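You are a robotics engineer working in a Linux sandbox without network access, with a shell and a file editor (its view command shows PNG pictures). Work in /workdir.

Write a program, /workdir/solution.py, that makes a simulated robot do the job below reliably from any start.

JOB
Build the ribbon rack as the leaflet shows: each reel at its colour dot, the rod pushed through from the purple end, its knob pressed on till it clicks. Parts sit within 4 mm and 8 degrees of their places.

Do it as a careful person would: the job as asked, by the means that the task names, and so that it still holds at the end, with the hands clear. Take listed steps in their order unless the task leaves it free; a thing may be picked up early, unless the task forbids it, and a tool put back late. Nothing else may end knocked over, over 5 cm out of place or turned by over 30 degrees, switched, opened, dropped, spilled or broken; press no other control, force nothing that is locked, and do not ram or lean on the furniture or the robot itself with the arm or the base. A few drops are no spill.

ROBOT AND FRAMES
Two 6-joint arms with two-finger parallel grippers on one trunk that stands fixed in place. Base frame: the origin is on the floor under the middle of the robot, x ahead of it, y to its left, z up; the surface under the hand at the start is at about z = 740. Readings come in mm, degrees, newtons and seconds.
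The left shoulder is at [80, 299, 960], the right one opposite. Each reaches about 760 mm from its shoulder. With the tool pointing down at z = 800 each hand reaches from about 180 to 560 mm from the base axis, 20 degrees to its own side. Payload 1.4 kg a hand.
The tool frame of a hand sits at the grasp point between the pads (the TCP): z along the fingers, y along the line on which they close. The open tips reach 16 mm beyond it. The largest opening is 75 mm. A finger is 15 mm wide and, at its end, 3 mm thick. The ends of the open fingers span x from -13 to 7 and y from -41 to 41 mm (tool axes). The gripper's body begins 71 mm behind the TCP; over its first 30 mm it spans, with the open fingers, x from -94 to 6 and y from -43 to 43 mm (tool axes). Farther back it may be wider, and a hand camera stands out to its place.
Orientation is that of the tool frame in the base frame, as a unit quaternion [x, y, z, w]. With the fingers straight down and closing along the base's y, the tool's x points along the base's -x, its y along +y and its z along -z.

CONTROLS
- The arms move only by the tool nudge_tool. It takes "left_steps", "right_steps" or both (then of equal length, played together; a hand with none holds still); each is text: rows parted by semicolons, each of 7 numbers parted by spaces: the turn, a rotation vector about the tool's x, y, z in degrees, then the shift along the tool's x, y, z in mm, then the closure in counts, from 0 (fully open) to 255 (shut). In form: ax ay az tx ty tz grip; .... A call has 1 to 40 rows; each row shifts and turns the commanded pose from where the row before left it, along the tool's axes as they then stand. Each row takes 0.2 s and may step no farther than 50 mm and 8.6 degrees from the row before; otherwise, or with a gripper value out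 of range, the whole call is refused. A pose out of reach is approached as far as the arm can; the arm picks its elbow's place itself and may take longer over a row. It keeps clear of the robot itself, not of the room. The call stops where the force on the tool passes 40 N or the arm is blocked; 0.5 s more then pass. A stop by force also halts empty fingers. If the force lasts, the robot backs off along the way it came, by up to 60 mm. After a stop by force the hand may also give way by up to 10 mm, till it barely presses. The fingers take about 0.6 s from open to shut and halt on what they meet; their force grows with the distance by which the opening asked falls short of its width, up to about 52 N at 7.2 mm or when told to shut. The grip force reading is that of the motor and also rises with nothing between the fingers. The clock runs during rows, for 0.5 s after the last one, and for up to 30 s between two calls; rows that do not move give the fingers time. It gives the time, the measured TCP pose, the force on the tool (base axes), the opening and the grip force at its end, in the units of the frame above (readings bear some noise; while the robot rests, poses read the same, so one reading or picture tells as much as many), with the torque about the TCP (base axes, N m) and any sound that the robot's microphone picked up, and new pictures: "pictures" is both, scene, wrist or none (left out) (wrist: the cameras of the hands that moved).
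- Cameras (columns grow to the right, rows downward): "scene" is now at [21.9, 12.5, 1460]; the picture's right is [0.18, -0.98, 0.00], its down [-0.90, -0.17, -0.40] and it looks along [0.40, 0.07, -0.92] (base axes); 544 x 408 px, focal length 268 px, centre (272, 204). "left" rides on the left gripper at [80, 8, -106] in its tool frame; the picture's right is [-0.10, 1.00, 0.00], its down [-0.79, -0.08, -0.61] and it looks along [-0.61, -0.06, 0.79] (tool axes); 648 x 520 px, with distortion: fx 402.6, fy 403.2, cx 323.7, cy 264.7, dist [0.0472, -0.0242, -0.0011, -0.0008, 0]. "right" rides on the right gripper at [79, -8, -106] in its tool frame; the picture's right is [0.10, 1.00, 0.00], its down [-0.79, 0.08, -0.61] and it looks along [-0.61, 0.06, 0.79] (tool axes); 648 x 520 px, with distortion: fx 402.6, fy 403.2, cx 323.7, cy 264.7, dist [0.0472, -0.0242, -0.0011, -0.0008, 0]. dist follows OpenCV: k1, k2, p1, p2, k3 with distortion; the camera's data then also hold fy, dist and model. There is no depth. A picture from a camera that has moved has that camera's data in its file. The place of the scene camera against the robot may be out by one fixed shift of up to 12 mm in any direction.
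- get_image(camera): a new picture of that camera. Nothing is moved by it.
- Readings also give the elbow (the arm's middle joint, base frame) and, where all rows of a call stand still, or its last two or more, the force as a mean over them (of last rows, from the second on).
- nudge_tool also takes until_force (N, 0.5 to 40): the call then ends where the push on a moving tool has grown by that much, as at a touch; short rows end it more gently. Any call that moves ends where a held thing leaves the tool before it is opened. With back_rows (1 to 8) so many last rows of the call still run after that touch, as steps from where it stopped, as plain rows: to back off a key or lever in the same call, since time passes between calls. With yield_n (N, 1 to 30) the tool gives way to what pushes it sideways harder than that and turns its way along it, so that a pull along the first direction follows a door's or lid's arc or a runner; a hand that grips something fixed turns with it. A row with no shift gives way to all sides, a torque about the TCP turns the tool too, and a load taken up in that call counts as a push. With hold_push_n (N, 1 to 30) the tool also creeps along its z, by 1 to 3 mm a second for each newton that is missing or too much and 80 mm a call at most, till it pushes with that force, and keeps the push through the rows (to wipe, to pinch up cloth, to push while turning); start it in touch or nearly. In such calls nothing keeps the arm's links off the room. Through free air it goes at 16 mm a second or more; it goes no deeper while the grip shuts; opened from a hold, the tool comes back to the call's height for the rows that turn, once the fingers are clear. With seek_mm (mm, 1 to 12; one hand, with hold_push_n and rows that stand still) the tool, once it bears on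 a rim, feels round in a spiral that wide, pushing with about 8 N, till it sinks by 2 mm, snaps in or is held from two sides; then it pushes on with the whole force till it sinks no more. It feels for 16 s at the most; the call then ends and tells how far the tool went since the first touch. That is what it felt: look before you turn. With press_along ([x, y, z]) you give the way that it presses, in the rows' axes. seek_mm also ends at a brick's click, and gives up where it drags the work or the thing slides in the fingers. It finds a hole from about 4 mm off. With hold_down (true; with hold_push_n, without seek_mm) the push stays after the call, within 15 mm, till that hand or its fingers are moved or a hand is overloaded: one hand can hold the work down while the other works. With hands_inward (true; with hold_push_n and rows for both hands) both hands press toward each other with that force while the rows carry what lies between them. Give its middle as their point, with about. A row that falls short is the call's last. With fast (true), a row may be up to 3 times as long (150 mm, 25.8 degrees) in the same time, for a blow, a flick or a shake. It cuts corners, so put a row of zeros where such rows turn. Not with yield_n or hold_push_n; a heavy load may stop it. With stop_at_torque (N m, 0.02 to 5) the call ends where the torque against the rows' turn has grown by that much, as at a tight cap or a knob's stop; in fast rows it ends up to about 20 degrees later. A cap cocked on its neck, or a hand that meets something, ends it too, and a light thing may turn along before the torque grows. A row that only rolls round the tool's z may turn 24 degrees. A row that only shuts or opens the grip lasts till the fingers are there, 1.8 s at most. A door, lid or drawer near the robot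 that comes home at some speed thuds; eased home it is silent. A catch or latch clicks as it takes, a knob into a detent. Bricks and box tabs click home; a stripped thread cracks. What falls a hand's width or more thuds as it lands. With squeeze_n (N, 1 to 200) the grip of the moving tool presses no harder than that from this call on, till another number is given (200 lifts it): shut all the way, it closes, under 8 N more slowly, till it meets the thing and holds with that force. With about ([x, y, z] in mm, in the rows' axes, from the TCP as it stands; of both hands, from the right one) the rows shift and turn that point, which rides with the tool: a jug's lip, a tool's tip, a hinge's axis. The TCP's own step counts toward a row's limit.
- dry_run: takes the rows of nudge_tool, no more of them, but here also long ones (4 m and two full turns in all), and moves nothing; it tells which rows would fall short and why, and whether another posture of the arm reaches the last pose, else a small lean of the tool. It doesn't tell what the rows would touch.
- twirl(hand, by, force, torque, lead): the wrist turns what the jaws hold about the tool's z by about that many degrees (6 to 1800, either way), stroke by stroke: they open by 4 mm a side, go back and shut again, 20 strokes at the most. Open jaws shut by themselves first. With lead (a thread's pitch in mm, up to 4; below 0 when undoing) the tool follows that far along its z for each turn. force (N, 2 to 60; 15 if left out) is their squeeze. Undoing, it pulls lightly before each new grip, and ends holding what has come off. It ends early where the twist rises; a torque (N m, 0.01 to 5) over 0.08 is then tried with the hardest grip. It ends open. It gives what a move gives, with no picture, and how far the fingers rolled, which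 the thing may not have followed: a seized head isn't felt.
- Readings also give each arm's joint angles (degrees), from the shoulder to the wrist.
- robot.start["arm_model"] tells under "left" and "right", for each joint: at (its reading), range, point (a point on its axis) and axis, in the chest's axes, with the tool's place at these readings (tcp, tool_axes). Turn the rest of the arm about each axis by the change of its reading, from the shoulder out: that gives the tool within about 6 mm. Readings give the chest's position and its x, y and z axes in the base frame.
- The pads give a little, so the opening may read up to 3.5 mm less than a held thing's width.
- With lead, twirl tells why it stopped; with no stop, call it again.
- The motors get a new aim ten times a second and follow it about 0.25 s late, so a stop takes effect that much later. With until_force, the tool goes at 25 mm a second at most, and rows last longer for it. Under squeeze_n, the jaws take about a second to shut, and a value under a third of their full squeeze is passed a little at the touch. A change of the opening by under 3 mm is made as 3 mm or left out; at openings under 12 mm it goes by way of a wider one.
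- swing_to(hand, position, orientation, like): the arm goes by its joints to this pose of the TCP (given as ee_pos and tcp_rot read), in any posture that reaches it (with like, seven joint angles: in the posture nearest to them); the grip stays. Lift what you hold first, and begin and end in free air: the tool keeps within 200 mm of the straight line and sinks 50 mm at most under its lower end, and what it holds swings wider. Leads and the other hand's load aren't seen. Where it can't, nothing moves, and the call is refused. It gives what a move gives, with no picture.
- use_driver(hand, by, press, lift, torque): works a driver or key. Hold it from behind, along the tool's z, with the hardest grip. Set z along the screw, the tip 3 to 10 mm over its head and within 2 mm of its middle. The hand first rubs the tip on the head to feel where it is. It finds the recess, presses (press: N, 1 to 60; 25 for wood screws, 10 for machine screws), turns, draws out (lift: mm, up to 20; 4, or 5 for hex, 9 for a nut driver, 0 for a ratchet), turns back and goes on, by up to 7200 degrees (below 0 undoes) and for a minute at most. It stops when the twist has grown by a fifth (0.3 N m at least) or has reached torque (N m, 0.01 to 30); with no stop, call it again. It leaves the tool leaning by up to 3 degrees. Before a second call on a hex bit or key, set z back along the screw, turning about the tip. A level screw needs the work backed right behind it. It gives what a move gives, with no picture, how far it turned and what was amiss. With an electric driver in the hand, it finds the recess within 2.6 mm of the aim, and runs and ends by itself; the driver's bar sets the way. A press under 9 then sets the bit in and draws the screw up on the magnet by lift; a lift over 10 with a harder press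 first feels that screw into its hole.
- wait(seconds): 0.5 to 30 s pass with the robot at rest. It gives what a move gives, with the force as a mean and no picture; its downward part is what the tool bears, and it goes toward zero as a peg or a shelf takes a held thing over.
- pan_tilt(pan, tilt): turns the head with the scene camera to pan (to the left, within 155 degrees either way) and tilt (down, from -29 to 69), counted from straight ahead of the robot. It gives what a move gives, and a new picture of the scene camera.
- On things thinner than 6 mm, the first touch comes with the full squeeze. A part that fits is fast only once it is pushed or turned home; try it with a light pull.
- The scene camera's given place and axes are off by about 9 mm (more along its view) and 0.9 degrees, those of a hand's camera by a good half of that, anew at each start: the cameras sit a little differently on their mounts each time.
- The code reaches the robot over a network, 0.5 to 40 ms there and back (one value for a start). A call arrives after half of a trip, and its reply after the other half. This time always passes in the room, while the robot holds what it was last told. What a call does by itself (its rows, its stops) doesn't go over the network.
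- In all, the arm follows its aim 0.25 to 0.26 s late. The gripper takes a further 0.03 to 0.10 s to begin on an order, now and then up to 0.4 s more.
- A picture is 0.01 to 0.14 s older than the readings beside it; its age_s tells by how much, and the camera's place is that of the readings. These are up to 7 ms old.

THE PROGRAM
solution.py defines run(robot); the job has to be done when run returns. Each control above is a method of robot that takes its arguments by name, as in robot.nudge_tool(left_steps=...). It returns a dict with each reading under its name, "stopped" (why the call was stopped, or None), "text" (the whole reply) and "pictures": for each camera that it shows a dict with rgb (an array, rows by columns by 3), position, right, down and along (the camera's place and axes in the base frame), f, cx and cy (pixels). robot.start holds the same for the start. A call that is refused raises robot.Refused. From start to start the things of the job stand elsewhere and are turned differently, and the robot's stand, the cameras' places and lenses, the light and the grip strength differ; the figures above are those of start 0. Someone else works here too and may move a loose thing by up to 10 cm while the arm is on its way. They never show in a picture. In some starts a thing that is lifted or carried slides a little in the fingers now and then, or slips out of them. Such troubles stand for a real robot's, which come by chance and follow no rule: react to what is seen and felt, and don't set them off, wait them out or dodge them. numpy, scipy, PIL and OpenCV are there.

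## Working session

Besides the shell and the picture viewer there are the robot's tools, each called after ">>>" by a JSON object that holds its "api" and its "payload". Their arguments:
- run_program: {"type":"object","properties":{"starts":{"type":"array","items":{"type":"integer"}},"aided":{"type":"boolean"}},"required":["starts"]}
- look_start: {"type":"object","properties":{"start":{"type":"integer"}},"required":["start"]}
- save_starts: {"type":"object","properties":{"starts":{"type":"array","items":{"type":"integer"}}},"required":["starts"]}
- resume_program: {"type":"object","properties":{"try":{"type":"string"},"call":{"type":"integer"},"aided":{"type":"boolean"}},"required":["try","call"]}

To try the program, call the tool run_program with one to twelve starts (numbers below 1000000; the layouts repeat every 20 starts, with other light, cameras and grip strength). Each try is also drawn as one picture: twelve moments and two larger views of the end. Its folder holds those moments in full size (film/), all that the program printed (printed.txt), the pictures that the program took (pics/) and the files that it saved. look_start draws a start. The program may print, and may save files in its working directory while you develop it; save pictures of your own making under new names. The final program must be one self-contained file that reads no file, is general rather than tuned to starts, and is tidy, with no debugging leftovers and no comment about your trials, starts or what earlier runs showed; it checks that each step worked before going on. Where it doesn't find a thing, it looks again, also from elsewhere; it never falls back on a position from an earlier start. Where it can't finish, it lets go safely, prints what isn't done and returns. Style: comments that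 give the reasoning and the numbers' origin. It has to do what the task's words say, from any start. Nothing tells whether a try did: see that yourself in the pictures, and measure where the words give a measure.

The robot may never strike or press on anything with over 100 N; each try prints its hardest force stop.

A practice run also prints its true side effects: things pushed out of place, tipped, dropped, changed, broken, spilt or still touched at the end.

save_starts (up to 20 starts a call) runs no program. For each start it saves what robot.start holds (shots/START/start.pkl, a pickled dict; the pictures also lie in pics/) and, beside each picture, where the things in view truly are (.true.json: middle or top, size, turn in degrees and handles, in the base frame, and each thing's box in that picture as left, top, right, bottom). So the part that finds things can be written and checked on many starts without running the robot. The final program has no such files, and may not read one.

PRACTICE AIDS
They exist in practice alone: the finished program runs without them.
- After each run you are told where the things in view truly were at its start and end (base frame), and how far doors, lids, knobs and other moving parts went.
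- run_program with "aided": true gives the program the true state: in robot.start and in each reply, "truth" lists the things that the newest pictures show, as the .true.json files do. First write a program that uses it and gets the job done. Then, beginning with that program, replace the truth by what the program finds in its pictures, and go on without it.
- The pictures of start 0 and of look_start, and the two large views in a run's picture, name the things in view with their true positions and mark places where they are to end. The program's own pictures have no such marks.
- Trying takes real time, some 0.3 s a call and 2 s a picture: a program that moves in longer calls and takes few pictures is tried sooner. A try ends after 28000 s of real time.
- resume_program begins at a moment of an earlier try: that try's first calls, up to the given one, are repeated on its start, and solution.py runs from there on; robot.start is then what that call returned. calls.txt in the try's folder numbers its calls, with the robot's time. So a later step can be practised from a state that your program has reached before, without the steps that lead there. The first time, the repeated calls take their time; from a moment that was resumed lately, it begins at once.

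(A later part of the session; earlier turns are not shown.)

```bash
cd /workdir; ls; ls dev dev/src; wc -l dev/src/*
```

```text
__pycache__
dev
pics
runs
shots
solution.py
start0
dev:
basic.py
bundle.py
cal.pkl
cal_0.pkl
cal_1.pkl
cal_11.pkl
calall.pkl
core.py
dbg.py
ed.py
exp1.py
exp2.py
exp3.py
exp4.py
exp5.py
expbase.py
finger.pkl
j.pkl
kin.py
lg.sh
lib.py
m.py
mk.sh
models.py
plot.py
py
res.sh
src
src_ctx3
t1.py
t10.py
t11.py
t12.py
t13.py
t14.py
t2.py
t20.py
t21.py
t22.py
t23.py
t24.py
t25.py
t26.py
t27.py
t28.py
t3.py
t30.py
t31.py
t32.py
t33.py
t34.py
t35.py
t36.py
t37.py
t38.py
t39.py
t4.py
t40.py
t41.py
t5.py
t6.py
t7.py
t8.py
t9.py
v.py
vis.py
wrap.py

dev/src:
1_geo.py
2_vision.py
3_shapes.py
4_arm.py
5_find.py
6_cell.py
7_job.py
   77 dev/src/1_geo.py
  210 dev/src/2_vision.py
  188 dev/src/3_shapes.py
  280 dev/src/4_arm.py
   44 dev/src/5_find.py
  151 dev/src/6_cell.py
  389 dev/src/7_job.py
 1339 total
```

```bash
cd /workdir; cat dev/src/1_geo.py dev/src/2_vision.py
```

```text
import copy

import cv2
import numpy as np
from scipy.optimize import least_squares
from scipy.spatial.transform import Rotation

X, Y, Z = np.eye(3)


# ---------------------------------------------------------------- geometry
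# Poses are 4 x 4 matrices; lengths are in mm and angles in degrees.

def frame(R=None, p=(0, 0, 0)):
    T = np.eye(4)
    if R is not None:
        T[:3, :3] = R
    T[:3, 3] = p
    return T


def shift(*p):
    return frame(None, np.ravel(p))


def turn(v):
    return frame(Rotation.from_rotvec(np.radians(v)).as_matrix())


def twist(x):
    return shift(x[:3]) @ turn(x[3:])


def inv(T):
    return frame(T[:3, :3].T, -T[:3, :3].T @ T[:3, 3])


def apply(T, P):
    return np.asarray(P, float) @ T[:3, :3].T + T[:3, 3]


def angles(T):
    return np.degrees(Rotation.from_matrix(T[:3, :3]).as_rotvec())


def six(T):
    return np.r_[T[:3, 3], angles(T)]


def gap(A, B):
    """Shift and turn, in the outer frame's axes, that take pose B to pose A."""
    return np.r_[A[:3, 3] - B[:3, 3], angles(A @ inv(B))]


def norm(v):
    return np.linalg.norm(v, axis=-1)


def unit(v):
    v = np.asarray(v, float)
    return v / np.maximum(norm(v), 1e-9)[..., None]


def ramp(x, zero, one):
    return np.clip((x - zero) / (one - zero), 0, 1)


def between(A, B, s):
    return frame((A @ turn(s * angles(inv(A) @ B)))[:3, :3], (1 - s) * A[:3, 3] + s * B[:3, 3])


def hand_down(yaw=0., lean=0., pitch=0.):
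    """Fingers down with the camera towards the robot; then leant away from the camera,
    turned about the vertical, and pitched so that the fingers point forward."""
    return turn(-pitch * Y) @ turn(yaw * Z) @ turn(-lean * Y) @ turn(180 * Y)


# ---------------------------------------------------------------- pictures

class View:
    """One picture, its lens and the camera's pose."""

    def __init__(self, picture):
        self.rgb = np.asarray(picture['rgb'], np.float32)
        self.f = np.array([picture['f'], picture.get('fy', picture['f'])], float)
        self.c = np.array([picture['cx'], picture['cy']], float)
        self.dist = np.array(picture.get('dist', np.zeros(5)), float)
        axes = np.array([picture['right'], picture['down'], picture['along']], float).T
        self.pose = frame(Rotation.from_matrix(axes).as_matrix(), picture['position'])
        self.free = np.ones(self.rgb.shape[:2], np.uint8)   # 0 where the hand hides the view

    def project(self, T, P):
        """Pixels of the points P of a thing that has the pose T."""
        P = apply(inv(self.pose) @ T, P)
        xy = np.clip(P[..., :2] / np.maximum(P[..., 2:], 1), -1.6, 1.6)
        x, y = xy[..., 0], xy[..., 1]
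        k1, k2, p1, p2, k3 = self.dist
        r = x * x + y * y
        g = 1 + r * (k1 + r * (k2 + r * k3))
        return self.c + self.f * np.stack([x * g + 2 * p1 * x * y + p2 * (r + 2 * x * x),
                                           y * g + 2 * p2 * x * y + p1 * (r + 2 * y * y)], -1)

    def rays(self, uv):
        lens = np.array([[self.f[0], 0, self.c[0]], [0, self.f[1], self.c[1]], [0, 0, 1]])
        xy = cv2.undistortPoints(np.asarray(uv, float).reshape(-1, 1, 2), lens, self.dist)[:, 0]
        return unit(np.c_[xy, np.ones(len(xy))]) @ self.pose[:3, :3].T

    def at_height(self, uv, z):
        d = self.rays(uv)
        return self.pose[:3, 3] + d * (z - self.pose[2, 3]) / np.minimum(d[:, 2:], -.02)

    def eye(self, T):
        return apply(inv(T), self.pose[:3, 3])

    def sample(self, uv):
        uv = np.asarray(uv, np.float32)
        return cv2.remap(self.rgb, uv[..., 0], uv[..., 1], cv2.INTER_LINEAR,
                         borderMode=cv2.BORDER_REPLICATE)

    def paint(self, hulls, T=np.eye(4)):
        """The pixels that convex bodies, given by their corners, cover."""
        mask = np.zeros_like(self.free)
        for hull in hulls:
            if apply(inv(self.pose) @ T, hull)[:, 2].min() > 1:
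                corners = np.round(16 * self.project(T, hull)).astype(np.int32)
                cv2.fillConvexPoly(mask, cv2.convexHull(corners), 1, cv2.LINE_8, 4)
        return mask

    def without(self, hulls, T=np.eye(4)):
        """This view less what these bodies hide."""
        view = copy.copy(self)
        view.free = self.free & ~cv2.dilate(self.paint(hulls, T), np.ones((5, 5), np.uint8))
        return view

    def shows(self, uv):
        h, w = self.free.shape
        u, v = np.round(uv[..., 0]).astype(int), np.round(uv[..., 1]).astype(int)
        inside = (u > 3) & (u < w - 4) & (v > 3) & (v < h - 4)
        return inside & (self.free[v.clip(0, h - 1), u.clip(0, w - 1)] > 0)


# Ratios of the colour channels hardly change with shade; the 8 keeps dark noise down.

def redness(c):
    return np.log((c[..., 0] + 8) / (c[..., 1] + 8))


def yellowness(c):
    return np.log((c[..., 1] + 8) / (c[..., 2] + 8))


def light(c):
    return np.log(c.mean(-1) + 8)


def warmth(c):
    return redness(c) + .5 * yellowness(c)


def chroma(c):
    return np.hypot(redness(c), yellowness(c))


def woodiness(c):
    r, y = redness(c), yellowness(c)
    glare = ramp(c[..., 0], 235, 248)     # in bright light pale wood clips to yellow or white
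    return np.maximum(ramp(r, .03, .12) * ramp(r, .9, .75) * ramp(y, .05, .15), glare) * ramp(y, .95, .8)


def hue_step(a, b):
    return np.hypot(redness(a) - redness(b), yellowness(a) - yellowness(b))


# How well the colours inside (i) and outside (o) suit an edge of each kind, from 0 to 1.
WOOD, PALE, DARK, SLOT, DOT, REEL, FINGER, HOLE = range(8)
SUITS = {
    WOOD: lambda i, o: np.maximum(ramp(warmth(i) - warmth(o), .04, .2),
                                  ramp(hue_step(i, o), .4, .6) * woodiness(i)),
    PALE: lambda i, o: np.maximum(SUITS[WOOD](i, o), ramp(light(i) - light(o), .05, .25)
                                  * woodiness(i) * (1 - .5 * woodiness(o))),
    DARK: lambda i, o: np.maximum(SUITS[WOOD](i, o), ramp(light(o) - light(i), .2, .5) * woodiness(i)),
    SLOT: lambda i, o: ramp(light(o) - light(i), .03, .25) * ramp(warmth(i), .2, .35),
    DOT: lambda i, o: ramp(hue_step(i, o), .1, .25) * ramp(light(i) - light(o), -1.2, -.9),
    REEL: lambda i, o: np.maximum(ramp(chroma(i), .25, .45) * ramp(hue_step(i, o), .15, .35),
                                  ramp(chroma(i), .08, .2) * ramp(light(o) - light(i), .3, .7) * .6),
    FINGER: lambda i, o: (ramp(chroma(i), .35, .2) * ramp(light(i), 5.1, 4.8)
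                          * ramp(abs(light(o) - light(i)) + 2 * hue_step(i, o), .05, .4)),
    HOLE: lambda i, o: ramp(abs(light(o) - light(i)) + hue_step(i, o), .03, .2),
}


def suits(kind, inner, outer):
    out = np.zeros(inner.shape[:-1])
    for k in np.unique(kind):
        out[kind == k] = SUITS[k](inner[kind == k], outer[kind == k])
    return out


def outline_in(view, T, shape):
    """The shape's edge points, their pixels, their outward normals there, and their kinds."""
    P, along, outward, kind = shape(view.eye(T))
    uv = view.project(T, P)
    n = unit((view.project(T, P + .2 * along) - uv)[:, ::-1] * [1, -1])
    n *= np.where(np.sum(n * (view.project(T, P + .2 * outward) - uv), 1) < 0, -1, 1)[:, None]
    return P, uv, n, kind


def find_edges(view, T, shape, reach):
    """Looks across the expected outline, reach pixels either way, for the best edge."""
    P, uv, n, kind = outline_in(view, T, shape)
    s = np.arange(-reach - 3, reach + 3.01, .5)
    across = uv[:, None] + s[:, None] * n[:, None]
    along = (n[:, ::-1] * [1, -1])[:, None]
    strip = np.mean([view.sample(across + k * along) for k in range(-2, 3)], 0)
    slope = norm(strip[:, 2:] - strip[:, :-2])[:, 4:-4]
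    before, here, after = slope[:, :-2], slope[:, 1:-1], slope[:, 2:]
    m, s = here.shape[1], s[6:-6]
    inner = (strip[:, :m] + strip[:, 2:m + 2]) / 2
    outer = (strip[:, 10:m + 10] + strip[:, 12:m + 12]) / 2
    score = ((here >= before) & (here > after)) * suits(kind, inner, outer)
    score *= np.sqrt(ramp(here / (inner + outer + 1).mean(-1), .015, .15))
    score *= 1 - .5 * (s / reach) ** 2
    best = np.arange(len(uv)), score.argmax(1)
    a, b, c = before[best], here[best], after[best]
    offset = s[best[1]] + np.clip(.25 * (a - c) / np.minimum(a - 2 * b + c, -1e-6), -.5, .5)
    seen = view.shows(uv)
    return P[seen], (uv + offset[:, None] * n)[seen], n[seen], score[best][seen]


class Fit:
    """Fits a thing's pose to its edges; sights are pairs of a view and a shape.

    spread is how far the pose may lie from prior (3 x mm, 3 x degrees, in the thing's axes);
    it settles what the views leave open. Afterwards count is the number of outline points that
    lie on an edge, share their part of all that should show, and error the uncertainty left."""

    def __init__(self, sights, T, spread, reaches=(8, 5, 3, 2), prior=None):
        prior, spread = T if prior is None else prior, np.array(spread, float)
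        for reach in reaches:
            edges = [find_edges(view, T, shape, reach) for view, shape in sights]
            score = np.concatenate([e[3] for e in edges])

            def misses(T):
                return np.concatenate([np.sum((view.project(T, P) - uv) * n, 1)
                                       for (view, _), (P, uv, n, _) in zip(sights, edges)])

            for i in range(3):
                miss = misses(T)
                J = np.array([misses(T @ step) - miss for step in SMALL_STEPS]).T / .01
                w = score / (1 + (miss / max(.6, reach / (1.5 + i))) ** 2) ** 2 / (1 + reach / 4) ** 2
                H = J.T @ (J * w[:, None]) + np.diag(spread ** -2)
                pull = J.T @ (w * miss) + six(inv(prior) @ T) / spread ** 2
                T = T @ twist(-np.linalg.solve(H, pull))
        self.pose = T
        self.count = int(np.sum((abs(misses(T)) < 1) & (score > .15)))
        self.share = self.count / max(1, len(score))
        self.error = np.sqrt(np.diag(np.linalg.inv(H)))


SMALL_STEPS = [twist(x) for x in .01 * np.eye(6)]


def grid(*spans):
    """All combinations of values from -a to a in steps of b, for each (a, b)."""
    axes = [np.arange(-a, a + .01, b) for a, b in spans]
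    return np.stack(np.meshgrid(*axes), -1).reshape(-1, len(spans))


def best_of(sights, T, poses):
    """Of poses near T, the one whose outline suits the pictures best."""
    total = 0
    for view, shape in sights:
        P, _, n, kind = outline_in(view, T, shape)
        uv = view.project(np.eye(4), np.einsum('kij,pj->pki', poses[:, :3, :3], P) + poses[:, :3, 3])
        score = suits(kind, view.sample(uv - 2.5 * n[:, None]), view.sample(uv + 2.5 * n[:, None]))
        total = total + (score * view.shows(uv)).sum(0)
    return poses[np.argmax(total)]


def best_shift(sights, T, *spans):
    """The best pose on a grid of shifts along the first camera's axes."""
    steps = grid(*spans) @ sights[0][0].pose[:3, :3].T
    poses = np.tile(T, (len(steps), 1, 1))
    poses[:, :3, 3] += steps
    return best_of(sights, T, poses)
```

```bash
cd /workdir; cat dev/src/3_shapes.py dev/src/4_arm.py
```

```text
# ---------------------------------------------------------------- shapes
# A shape maps the eye's place to outline points, their directions, outward sides and kinds.

def line(a, b, outward, kind, step=2.5, trim=1.):
    a, b = np.array(a, float), np.array(b, float)
    length = norm(b - a) - 2 * trim
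    n = max(1, round(length / step))
    P = a + np.outer(trim + (np.arange(n) + .5) * length / n, unit(b - a))
    return P, np.tile(unit(b - a), (n, 1)), np.tile(outward, (n, 1)), np.full(n, kind)


def arc(centre, r, kind, n=16, start=0., end=2 * np.pi, up=Z):
    a = start + (np.arange(n) + .5) * (end - start) / n
    outward = np.outer(np.cos(a), X) + np.outer(np.sin(a), up)
    along = np.outer(-np.sin(a), X) + np.outer(np.cos(a), up)
    return centre + r * outward, along, outward, np.full(n, kind)


def join(pieces):
    return tuple(np.concatenate(column) for column in zip(*pieces))


BASE_HEIGHT = 17.5
BOARD_Z = 748.
PITCH = 31.05
AXIS_X, AXIS_Z = 4.1, 28.
SLOT_Y = (80.63, 46.57, 15.52, -15.52, -46.57, -80.63)
SLOT_WIDTH = (12.8, 6.8, 6.8, 6.8, 6.8, 12.8)
DOT_X = -33.36
DOT_Y = {'red': 2 * PITCH, 'yellow': PITCH, 'green': 0., 'blue': -PITCH, 'purple': -2 * PITCH}


def base_shape(eye):
    corners = np.array([[1, 1, 0], [1, -1, 0], [-1, -1, 0], [-1, 1, 0]]) * [43.77, 100, 0]
    pieces = []
    for a, b in zip(corners, np.roll(corners, -1, 0)):
        outward = unit(a + b)
        down = Z * ((eye - a) @ outward > 0)   # a side that shows ends at its lower edge
        pieces.append(line(a - BASE_HEIGHT * down, b - BASE_HEIGHT * down, outward - down, WOOD, 5))
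    for y, width in zip(SLOT_Y, SLOT_WIDTH):
        for s in (1, -1):
            side, end = y + s * width / 2, AXIS_X + s * 15.5
            pieces.append(line([AXIS_X - 15.5, side, -.14], [AXIS_X + 15.5, side, -.14], s * Y, SLOT, 3))
            pieces.append(line([end, y - width / 2, -.14], [end, y + width / 2, -.14], s * X, SLOT, 2))
    return join(pieces + [arc(np.array([DOT_X, y, .26]), 6.84, DOT, up=Y) for y in DOT_Y.values()])


def finger_shape(opening):
    pieces = []
    for s in (1, -1):
        def at(x, y, z):
            return x, s * (opening / 2 + y), z
        pieces += [line(at(6.5, 2.73, 13.95), at(6.5, 7.32, -12.1), s * Y, FINGER, 2),
                   line(at(6.5, 7.32, -12.1), at(6.5, 21.03, -45), s * Y, FINGER, 2),
                   line(at(-6.49, 0, 13.26), at(-17.21, 0, 1.44), -s * Y, FINGER, 2),
                   line(at(-17.21, 0, 1.44), at(-45.45, 1.88, -30), -s * Y, FINGER, 3),
                   line(at(6.5, .7, 14.71), at(6.5, 2.3, 14.71), Z, FINGER, .4, 0)]
    return lambda eye: join(pieces)


def hand_hulls(opening):
    """Convex pieces of the gripper in the tool frame."""
    finger = np.array([[7, 0, 16], [7, 2.7, 16], [-6.5, 0, 14], [-17.2, 0, 1.4],
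                       [6.5, 7.3, -12.1], [6.5, 0, -12.1], [-29, .8, -12.1], [-29, 7.3, -12.1]])
    root = np.array([[6.5, 26, -56], [6.5, 26, -72], [6.5, 1.9, -72], [-80, 3, -72], [-45.4, 1.9, -30]])
    hulls = [(h + [0, opening / 2, 0]) * [1, s, 1]
             for s in (1, -1) for h in (finger, np.r_[finger[4:], root])]
    return hulls + [np.array([[x, y, z] for x in (6.5, -94) for y in (-60, 60) for z in (-66, -101)])]


def silhouette(edges, inside, eye):
    """The edge points that have the thing on one side of their line of sight and air on the other."""
    P, along, _, kinds = edges
    ray = unit(P - eye)
    n = unit(np.cross(ray, along))

    def hits(aside):
        return inside((P + aside * n)[:, None] + np.arange(-60, 60, .6)[:, None] * ray[:, None]).any(1)

    plus, minus = hits(-.4) & ~hits(.12), hits(.4) & ~hits(-.12)
    on = plus | minus
    return P[on], along[on], np.where(plus[:, None], n, -n)[on], kinds[on]


def plate_shape(thickness, hole, kind, tab):
    top = [(12.5 * np.cos(a), 27.5 + 12.5 * np.sin(a)) for a in np.radians(np.linspace(20, 90, 8))]
    profile = [(15, -tab), (15, 0)] * (tab > 0) + [(23, 0)] + top
    widths, heights = np.array(profile).T
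    pieces = []
    for s in (1, -1):
        for y in -thickness / 2, thickness / 2:
            for (x0, z0), (x1, z1) in zip([(0, -tab)] + profile, profile):
                pieces.append(line([s * x0, y, z0], [s * x1, y, z1], Z, kind, 2, .5))
        for x, z in [(15, -tab)] * (tab > 0) + [(23, 0)]:
            pieces.append(line([s * x, -thickness / 2, z], [s * x, thickness / 2, z], Z, kind, 1.3))
    edges = join(pieces)

    def inside(Q):
        return (abs(Q[..., 1]) < thickness / 2) & (abs(Q[..., 0]) < np.interp(Q[..., 2], heights, widths, 0, 0))

    def shape(eye):
        out = [silhouette(edges, inside, eye)]
        if not tab:     # where the sight grazes the rounded top; in the fingers that lies in the dark
            to_eye = eye[[0, 2]] - [0, 27.5]
            a = np.arctan2(*to_eye[::-1]) + np.sign(eye[0]) * np.arccos(12.5 / max(13, norm(to_eye)))
            crest = np.array([12.5 * np.cos(a), 0, 27.5 + 12.5 * np.sin(a)])
            out.append(silhouette(line(crest - thickness / 2 * Y, crest + thickness / 2 * Y, Z, kind, 1), inside, eye))
        if abs(eye[1]) > .5 * norm(eye):
            out.append(arc(AXIS_Z * Z + np.sign(eye[1]) * thickness / 2 * Y, hole, HOLE))
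        return join(out)
    return shape


def lathe_shape(profile, kind, holes=()):
    """A thing turned about its y axis; profile lists (y, radius)."""
    ys, radii = np.array(profile, float).T

    def inside(Q):
        return np.hypot(Q[..., 0], Q[..., 2]) < np.interp(Q[..., 1], ys, radii, 0, 0)

    def shape(eye):
        away, azimuth = np.hypot(eye[0], eye[2]), np.arctan2(eye[2], eye[0])
        pieces = [arc(y * Y, r, kind, int(12 + 1.5 * r), azimuth, azimuth + 2 * np.pi)
                  for y, r in profile]
        for (y0, r0), (y1, r1) in zip(profile, profile[1:]):
            if y1 - y0 > 2:
                half = np.arccos(np.clip((r0 + (r1 - r0) / (y1 - y0) * (eye[1] - y0)) / away, -1, 1))
                for a in (azimuth + half, azimuth - half):
                    o = np.array([np.cos(a), 0, np.sin(a)])
                    pieces.append(line(r0 * o + y0 * Y, r1 * o + y1 * Y, o, kind, 2 + (y1 - y0) / 80, .5))
        P, *_, kinds = edges = silhouette(join(pieces), inside, eye)
        kinds[np.hypot(P[:, 0], P[:, 2]) < 4.1] = PALE      # only the rod's shaft is so thin
        return join([edges] + [arc(y * Y, r, HOLE) for y, r in holes
                               if (eye[1] - y) * np.sign(y) > .35 * norm(eye)])
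    return shape


REEL_PROFILE = [(-11, 27), (-9.7, 27), (-9.69, 25.5), (9.69, 25.5), (9.7, 27), (11, 27)]
KNOB_PROFILE = [(-11, 10.2), (-10.4, 11), (7.6, 11), (11, 5.2)]
ROD_PROFILE = [(-104, 4.5), (-100.4, 10.8), (-86, 10.8), (-82.5, 7.8), (-82.49, 4), (92, 4),
               (92.8, 3), (102.6, 3), (104, 1.9)]


def rim(radius, y, z=0., n=20):
    a = 2 * np.pi * np.arange(n) / n
    return np.c_[radius * np.cos(a), np.full(n, y), z + radius * np.sin(a)]


def placed(shape, T):
    """The shape, set at T."""
    def moved(eye):
        P, along, outward, kind = shape(apply(inv(T), eye))
        return apply(T, P), along @ T[:3, :3].T, outward @ T[:3, :3].T, kind
    return moved


class Kind:
    """A kind of part. In its own frame y is the rod's direction and z is up. width is what the
    fingers span; hulls are its convex pieces; seen is its shape when it stands in a slot."""

    def __init__(self, name, width, shape, hulls, seen=None):
        self.name, self.width, self.shape, self.hulls = name, width, shape, hulls
        self.seen, self.round = seen or shape, seen is None


TAB = 14.


def plate_kind(name, thickness, hole, wood):
    faces = -thickness / 2, thickness / 2
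    body = np.vstack([np.r_[rim(12.5, y, 27.5), [[23, y, 0], [-23, y, 0]]] for y in faces])
    tab = np.array([[x, y, z] for x in (-15, 15) for y in faces for z in (0, -TAB)])
    return Kind(name, thickness, plate_shape(thickness, hole, wood, TAB - .8), [body, tab],
                plate_shape(thickness, hole, wood, 0))


def lathe_hull(profile):
    return np.vstack([rim(r, y) for y, r in profile])


END_PLATE, DIVIDER = plate_kind('end plate', 12, 4.6, DARK), plate_kind('divider', 6, 5.6, PALE)
REELS = {colour: Kind(f'{colour} reel', 22, lathe_shape(REEL_PROFILE, REEL, [(-11, 8), (11, 8)]),
                      [lathe_hull(REEL_PROFILE[::5])]) for colour in DOT_Y}
ROD = Kind('rod', 21.6, lathe_shape(ROD_PROFILE, DARK),
           [lathe_hull(ROD_PROFILE[:4]), lathe_hull(ROD_PROFILE[4:])])
KNOB = Kind('knob', 22, lathe_shape(KNOB_PROFILE, DARK, [(-11, 3.9)]), [lathe_hull(KNOB_PROFILE)])


# ---------------------------------------------------------------- arms

class Trouble(Exception):
    """A step could not be done."""


JOINTS = [0, 1, 3, 4, 5, 6]      # the third of the seven readings is no joint
SHOULDER, ELBOW = 1, 2
# Degrees by which a motor trails its aim before it moves: friction against the soft servo.
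LAG = np.array([.28, .95, .5, .4, .45, .42])
# Half the backlash beyond the encoder, in the two joints that no weight holds to one side.
PLAY = np.array([.16, 0, 0, 0, .16, 0])
# A joint that moves at all sticks and slips, and ends about this many degrees off its aim.
SCATTER = np.array([.13, .25, .22, .2, .18, .15])
JOINT_SETS = np.array([[n >> j & 1 for j in range(6)] for n in range(1, 64)], bool)
# Degrees by which a link sags beyond its encoder, per mm that a degree of its joint lowers the tool.
SAG = np.array([0, .17, .13, 0, 0, 0])
# N m per degree between aim and motor, from the force readings in touch.
STIFFNESS = np.array([1.4, 1.4, 1.4, .175, .175, .175])

# Front edge and top of the deck that the arms stand on; a hand's camera has to stay off it.
DECK_X, DECK_Z = 160, 860


class Arm:
    """An arm that is told true poses. Its joint readings are out by fixed offsets and its frame
    by a fixed shift; Cell.calibrate finds both. It is steered in joint space, where friction
    and backlash can be made up for."""

    def __init__(self, cell, side):
        self.cell, self.robot, self.side = cell, cell.robot, side
        self.sign = 1 if side == 'left' else -1
        start = cell.reading
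        model = start['arm_model'][side]
        chest = frame(np.array(start['chest axes'], float).T, start['chest position'])
        self.zero = np.array(model['at'], float)[JOINTS]
        self.limits = np.array(model['range'], float)[JOINTS]
        self.points = apply(chest, np.array(model['point'])[JOINTS])
        self.axes = unit(np.array(model['axis'])[JOINTS] @ chest[:3, :3].T)
        self.tool = chest @ frame(Rotation.from_matrix(np.array(model['tool_axes']).T).as_matrix(),
                                  model['tcp'])
        self.offsets, self.moved = np.zeros(6), np.zeros(3)
        self.mount = np.eye(4)               # the camera in the tool frame
        self.aim = self.motors()             # what the motors were last told
        self.slack = np.zeros(6)             # where the links stand within their backlash
        self.band = np.c_[np.zeros(6), LAG]  # middle and half width of each joint's dead band
        self.doubt = np.array([np.diag([.4, lag / 4]) ** 2 for lag in LAG])
        self.closure = 0
        self.part = self.grip = None         # what the hand holds, and its pose in the tool frame

    def read(self, name):
        return np.array(self.cell.reading[f'{self.side}_{name}'], float)

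    def width(self):
        return float(self.read('gripper_width'))

    def chain(self, q):
        """Tool pose and Jacobian (per degree) at the joint angles q."""
        T, axes, points = np.eye(4), np.zeros((6, 3)), np.zeros((6, 3))
        for i in range(6):
            axes[i], points[i] = T[:3, :3] @ self.axes[i], apply(T, self.points[i])
            R = cv2.Rodrigues(self.axes[i] * np.radians(q[i] - self.zero[i]))[0]
            T = T @ frame(R, self.points[i] - R @ self.points[i])
        T = T @ self.tool
        return T, np.vstack([np.radians(np.cross(axes, T[:3, 3] - points)).T, axes.T])

    def unchain(self, T, q):
        """Joint angles near q for a tool pose, and by how much they miss it."""
        for _ in range(30):
            now, J = self.chain(q)
            miss = gap(T, now)
            if norm(miss) < .005:
                break
            step = np.linalg.solve(J.T @ J + 1e-3 * np.eye(6), J.T @ miss)
            q = q + step * min(1, 20 / abs(step).max())
        return q, norm(miss)

    def read_pose(self):
        return frame(Rotation.from_quat(self.read('tcp_rot')).as_matrix(), self.read('ee_pos'))

    def motors(self):
        """The motors' angles. They are read to 0.1 degrees; the pose reading refines them."""
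        q = self.read('joint angles')[JOINTS]
        T, J = self.chain(q)
        A = J / [[.1], [.1], [.1], [.06], [.06], [.06]]
        miss = gap(self.read_pose(), T) / [.1, .1, .1, .06, .06, .06]
        return q + np.linalg.solve(A.T @ A + np.eye(6) / .05 ** 2, A.T @ miss)

    def q(self):
        return self.motors() + self.slack

    def bend(self, q):
        """By how much the links stand off the angles q."""
        return self.offsets - SAG * self.chain(q)[1][2]

    def pose(self, q=None):
        q = self.q() if q is None else q
        return shift(self.moved) @ self.chain(q + self.bend(q))[0]

    def solve(self, T, q):
        for _ in range(2):
            bend = self.bend(q)
            q, miss = self.unchain(shift(-self.moved) @ T, q + bend)
            q = q - bend
        return q, miss

    def learn(self, sights):
        """Sets offsets and shift from pairs of joint angles and true tool poses."""
        def misses(x):
            self.offsets, self.moved = x[:6], x[6:]
            out = [gap(self.pose(q), T) / [.7, .7, .7, .15, .15, .15] for q, T in sights]
            return np.r_[np.ravel(out), x / [4, 2.5, 2.5, 2.5, 2.5, 2.5, 40, 40, 15]]
        return misses(least_squares(misses, np.r_[self.offsets, self.moved], loss='soft_l1', f_scale=2).x)

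    def room(self, T):
        """Degrees left to the nearest joint stop at T; below 0 if T is out of reach.
        A nearly straight elbow counts as a stop, as the arm can't steer there."""
        camera = (T @ self.mount)[:3, 3]
        if camera[0] < DECK_X + 35 and camera[2] < DECK_Z + 30:
            return -90
        ahead = T[:3, 3] - self.points[0]
        heading = np.degrees(np.arctan2(ahead[1], ahead[0])) * self.axes[0, 2]
        q, miss = self.solve(T, np.array([heading, 45, 75, 55, 90, 0]))
        q[5] = (q[5] + 180) % 360 - 180
        if miss > .1:
            return -90
        return min((q - self.limits[:, 0]).min(), (self.limits[:, 1] - q).min(), q[ELBOW] - 22)

    def rows(self, aims):
        """The rows of nudge_tool that lead through these joint aims."""
        out, last = [], self.chain(self.aim)[0]
        for aim in aims:
            T = self.chain(aim)[0]
            step = six(inv(last) @ T)
            out.append(' '.join(f'{v:.4f}' for v in (*step[3:], *step[:3])) + f' {self.closure}')
            last = T
        return '; '.join(out)

    def backlash(self):
        """The wrist's play closes when the hand leans aside, as its weight then takes it up."""
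        return PLAY * [1, 1, 1, 1, abs(self.read('joint angles')[5] - 90) < 12, 1]

    def played(self, before, aims, whole, pressing):
        """Brings aim, backlash and dead bands up to date after a call."""
        now, link, (middle, half) = self.motors(), before + self.slack, self.band.T
        path = [before]
        for aim in aims * whole:
            path.append(np.clip(path[-1], aim - middle - half, aim - middle + half))
        play = self.backlash()
        for motors in path + np.outer(np.linspace(0, 1, len(path) + 1)[1:], now - path[-1]):
            link = np.clip(link, motors - play, motors + play)
        self.slack = link - now
        # Rows are relative, so after a stop it isn't known where the aim has got to.
        self.aim = aims[-1] if whole else now + middle
        self.doubt[:, 0, 0] += (.03 ** 2 + .002 * abs(now - before).max()) if whole else 1
        if whole and not pressing:
            # A joint that was dragged to the end shows one edge of its band, to about 0.2 degrees.
            for j, trail in enumerate(self.aim - middle - path[-1]):
                seen = self.aim[j] - middle[j] - now[j]
                way = np.sign(trail if abs(trail) > .99 * half[j] else seen * (abs(seen) > 1.5 * half[j]))
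                if way:
                    H = np.array([1, way])
                    gain = self.doubt[j] @ H / (H @ self.doubt[j] @ H + .2 ** 2)
                    self.band[j] += gain * (seen - way * half[j])
                    self.doubt[j] -= np.outer(gain, H @ self.doubt[j])

    def send(self, aims, pressing=False):
        self.cell.play({self: aims}, pressing)

    def lead(self, targets):
        """Aims for the joint angles given. A joint that is to move is aimed ahead by its lag and
        backlash; one that is to stay is aimed at the middle of its band, where friction holds it."""
        (middle, half), link, motors = self.band.T, self.q(), self.motors()
        aim, aims = motors + middle, []
        for target in targets:
            way = np.sign(target - link) * (abs(target - link) > .06)
            aim = np.where(way != 0, target + middle + way * (half + self.backlash()), aim)
            link = np.where(way != 0, target, link)
            aims.append(aim)
        return aims

    def jacobian(self, point):
        T, J = self.chain(self.q() + self.bend(self.q()))
        return np.vstack([J[:3] + np.radians(np.cross(J[3:].T, T[:3, :3] @ point)).T, J[3:]])

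    def steer(self, T, point, way, within=(.5, 2., .9), rows=1, pressing=False):
        """One small step of the tool's point towards where T has it, by the set of joints that
        is likely to end nearest. within is what may be left: across way, along it, and in degrees.
        True if the point is there already."""
        across, along, degrees = within
        W = np.diag(1 / np.r_[1, 1, 1, np.ones(3) * degrees])
        W[:3, :3] = (np.eye(3) - np.outer(way, way)) / across + np.outer(way, way) / along
        A, miss = W @ self.jacobian(point), W @ gap(T @ shift(point), self.pose() @ shift(point))
        if max(norm(miss[:3]), norm(miss[3:])) < 1.2:
            return True
        steps = [np.linalg.solve((A * on).T @ (A * on) + .05 * np.eye(6), (A * on).T @ miss)
                 for on in JOINT_SETS]
        step = min(steps, key=lambda d: norm(A @ d - miss) ** 2 + np.sum((A * SCATTER * (d != 0)) ** 2))
        self.turn_joints(step, max(rows, int(abs(step).max() / 2) + 1), pressing)
        return False

    def turn_joints(self, step, rows, pressing=False):
        q = self.q()
        aims = self.lead([q + step * (i + 1) / rows for i in range(rows)])
        self.send(aims + aims[-1:], pressing)

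    def settle(self, T, point=(0, 0, 0), way=Z, within=(.5, 2., .9), tries=5):
        return any(self.steer(T, np.array(point), way, within) for _ in range(tries))

    def relax(self):
        """Stops pressing, without moving."""
        rest = self.lead([self.q()])[0]
        rows = int(abs(rest - self.aim).max() / 1.5) + 1
        self.send([self.aim + (rest - self.aim) * (i + 1) / rows for i in range(rows)], True)

    def plan(self, poses, step):
        """Joint angles along straight lines through the poses, at most step mm apart."""
        q = self.q()
        last, targets = self.pose(q), []
        for T in poses:
            way = gap(T, last)
            n = int(np.ceil(max(norm(way[:3]) / step, norm(way[3:]) / min(5.5, step / 2), 1)))
            for i in range(n):
                q, miss = self.solve(between(last, T, (i + 1) / n), q)
                if miss > .1 or (q < self.limits[:, 0]).any() or (q > self.limits[:, 1]).any():
                    raise Trouble(f'the {self.side} arm does not reach there')
                targets.append(q)
            last = T
        return targets

    def move(self, *poses, step=30., pressing=False):
        aims = self.lead(self.plan(poses, step))
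        self.send(aims + aims[-1:], pressing)

    def set_opening(self, opening):
        self.closure = int(round(255 * (1 - opening / 75)))
        self.send([self.aim] * 2, True)

    def holds(self):
        """The pads give, so the opening reads up to 3.5 mm under the width held."""
        return self.part is not None and self.closure == 255 and -3.6 < self.width() - self.part.kind.width < 2

    def hulls(self):
        return [apply(self.pose(), hull) for hull in hand_hulls(self.width())]

    def load(self):
        """The hulls of what the hand holds, in the tool frame."""
        return [apply(self.grip, hull) for hull in self.part.kind.hulls] if self.part else []

    def lowest(self, T):
        return apply(T, np.vstack(hand_hulls(self.width()) + self.load()))[:, 2].min()

    def look(self):
        """A picture of this hand's camera, with its true pose and both hands masked."""
        for _ in range(4):      # a picture is older than its readings, so the arm has to be at rest
            before = self.read_pose()
            view = View(self.cell.note(self.robot.get_image(camera=self.side))['pictures'][self.side])
            if norm(gap(self.read_pose(), before)) < .3:
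                break
            log('  moving', gap(self.read_pose(), before))
            self.cell.note(self.robot.wait(seconds=.5))
        view.pose = self.pose() @ self.mount
        view.free = 1 - view.paint(self.hulls())
        return view.without(self.cell.other(self).hulls())

    def find_mount(self, picture):
        """The camera's true place on the hand, from the outline of the open fingers."""
        view, shape = View(picture), finger_shape(self.width())
        guess = best_shift([(view, shape)], self.read_pose(), (13, .8), (13, .8), (15, 1.5))
        fit = Fit([(view, shape)], guess, (5, 5, 5, .3, .3, .3), (5, 3, 2))
        self.mount = inv(fit.pose) @ view.pose
        return fit.share

    def viewpoint(self, target, aspect, distance, below=23.):
        """The tool pose of the given aspect whose camera has the target at that distance,
        below degrees from the fingers' direction. Under 30 degrees it is clear of the fingers."""
        ray = np.array([-np.sin(np.radians(below)), 0, np.cos(np.radians(below))])
        return shift(target - apply(aspect, self.mount[:3, 3] + distance * ray)) @ aspect
```

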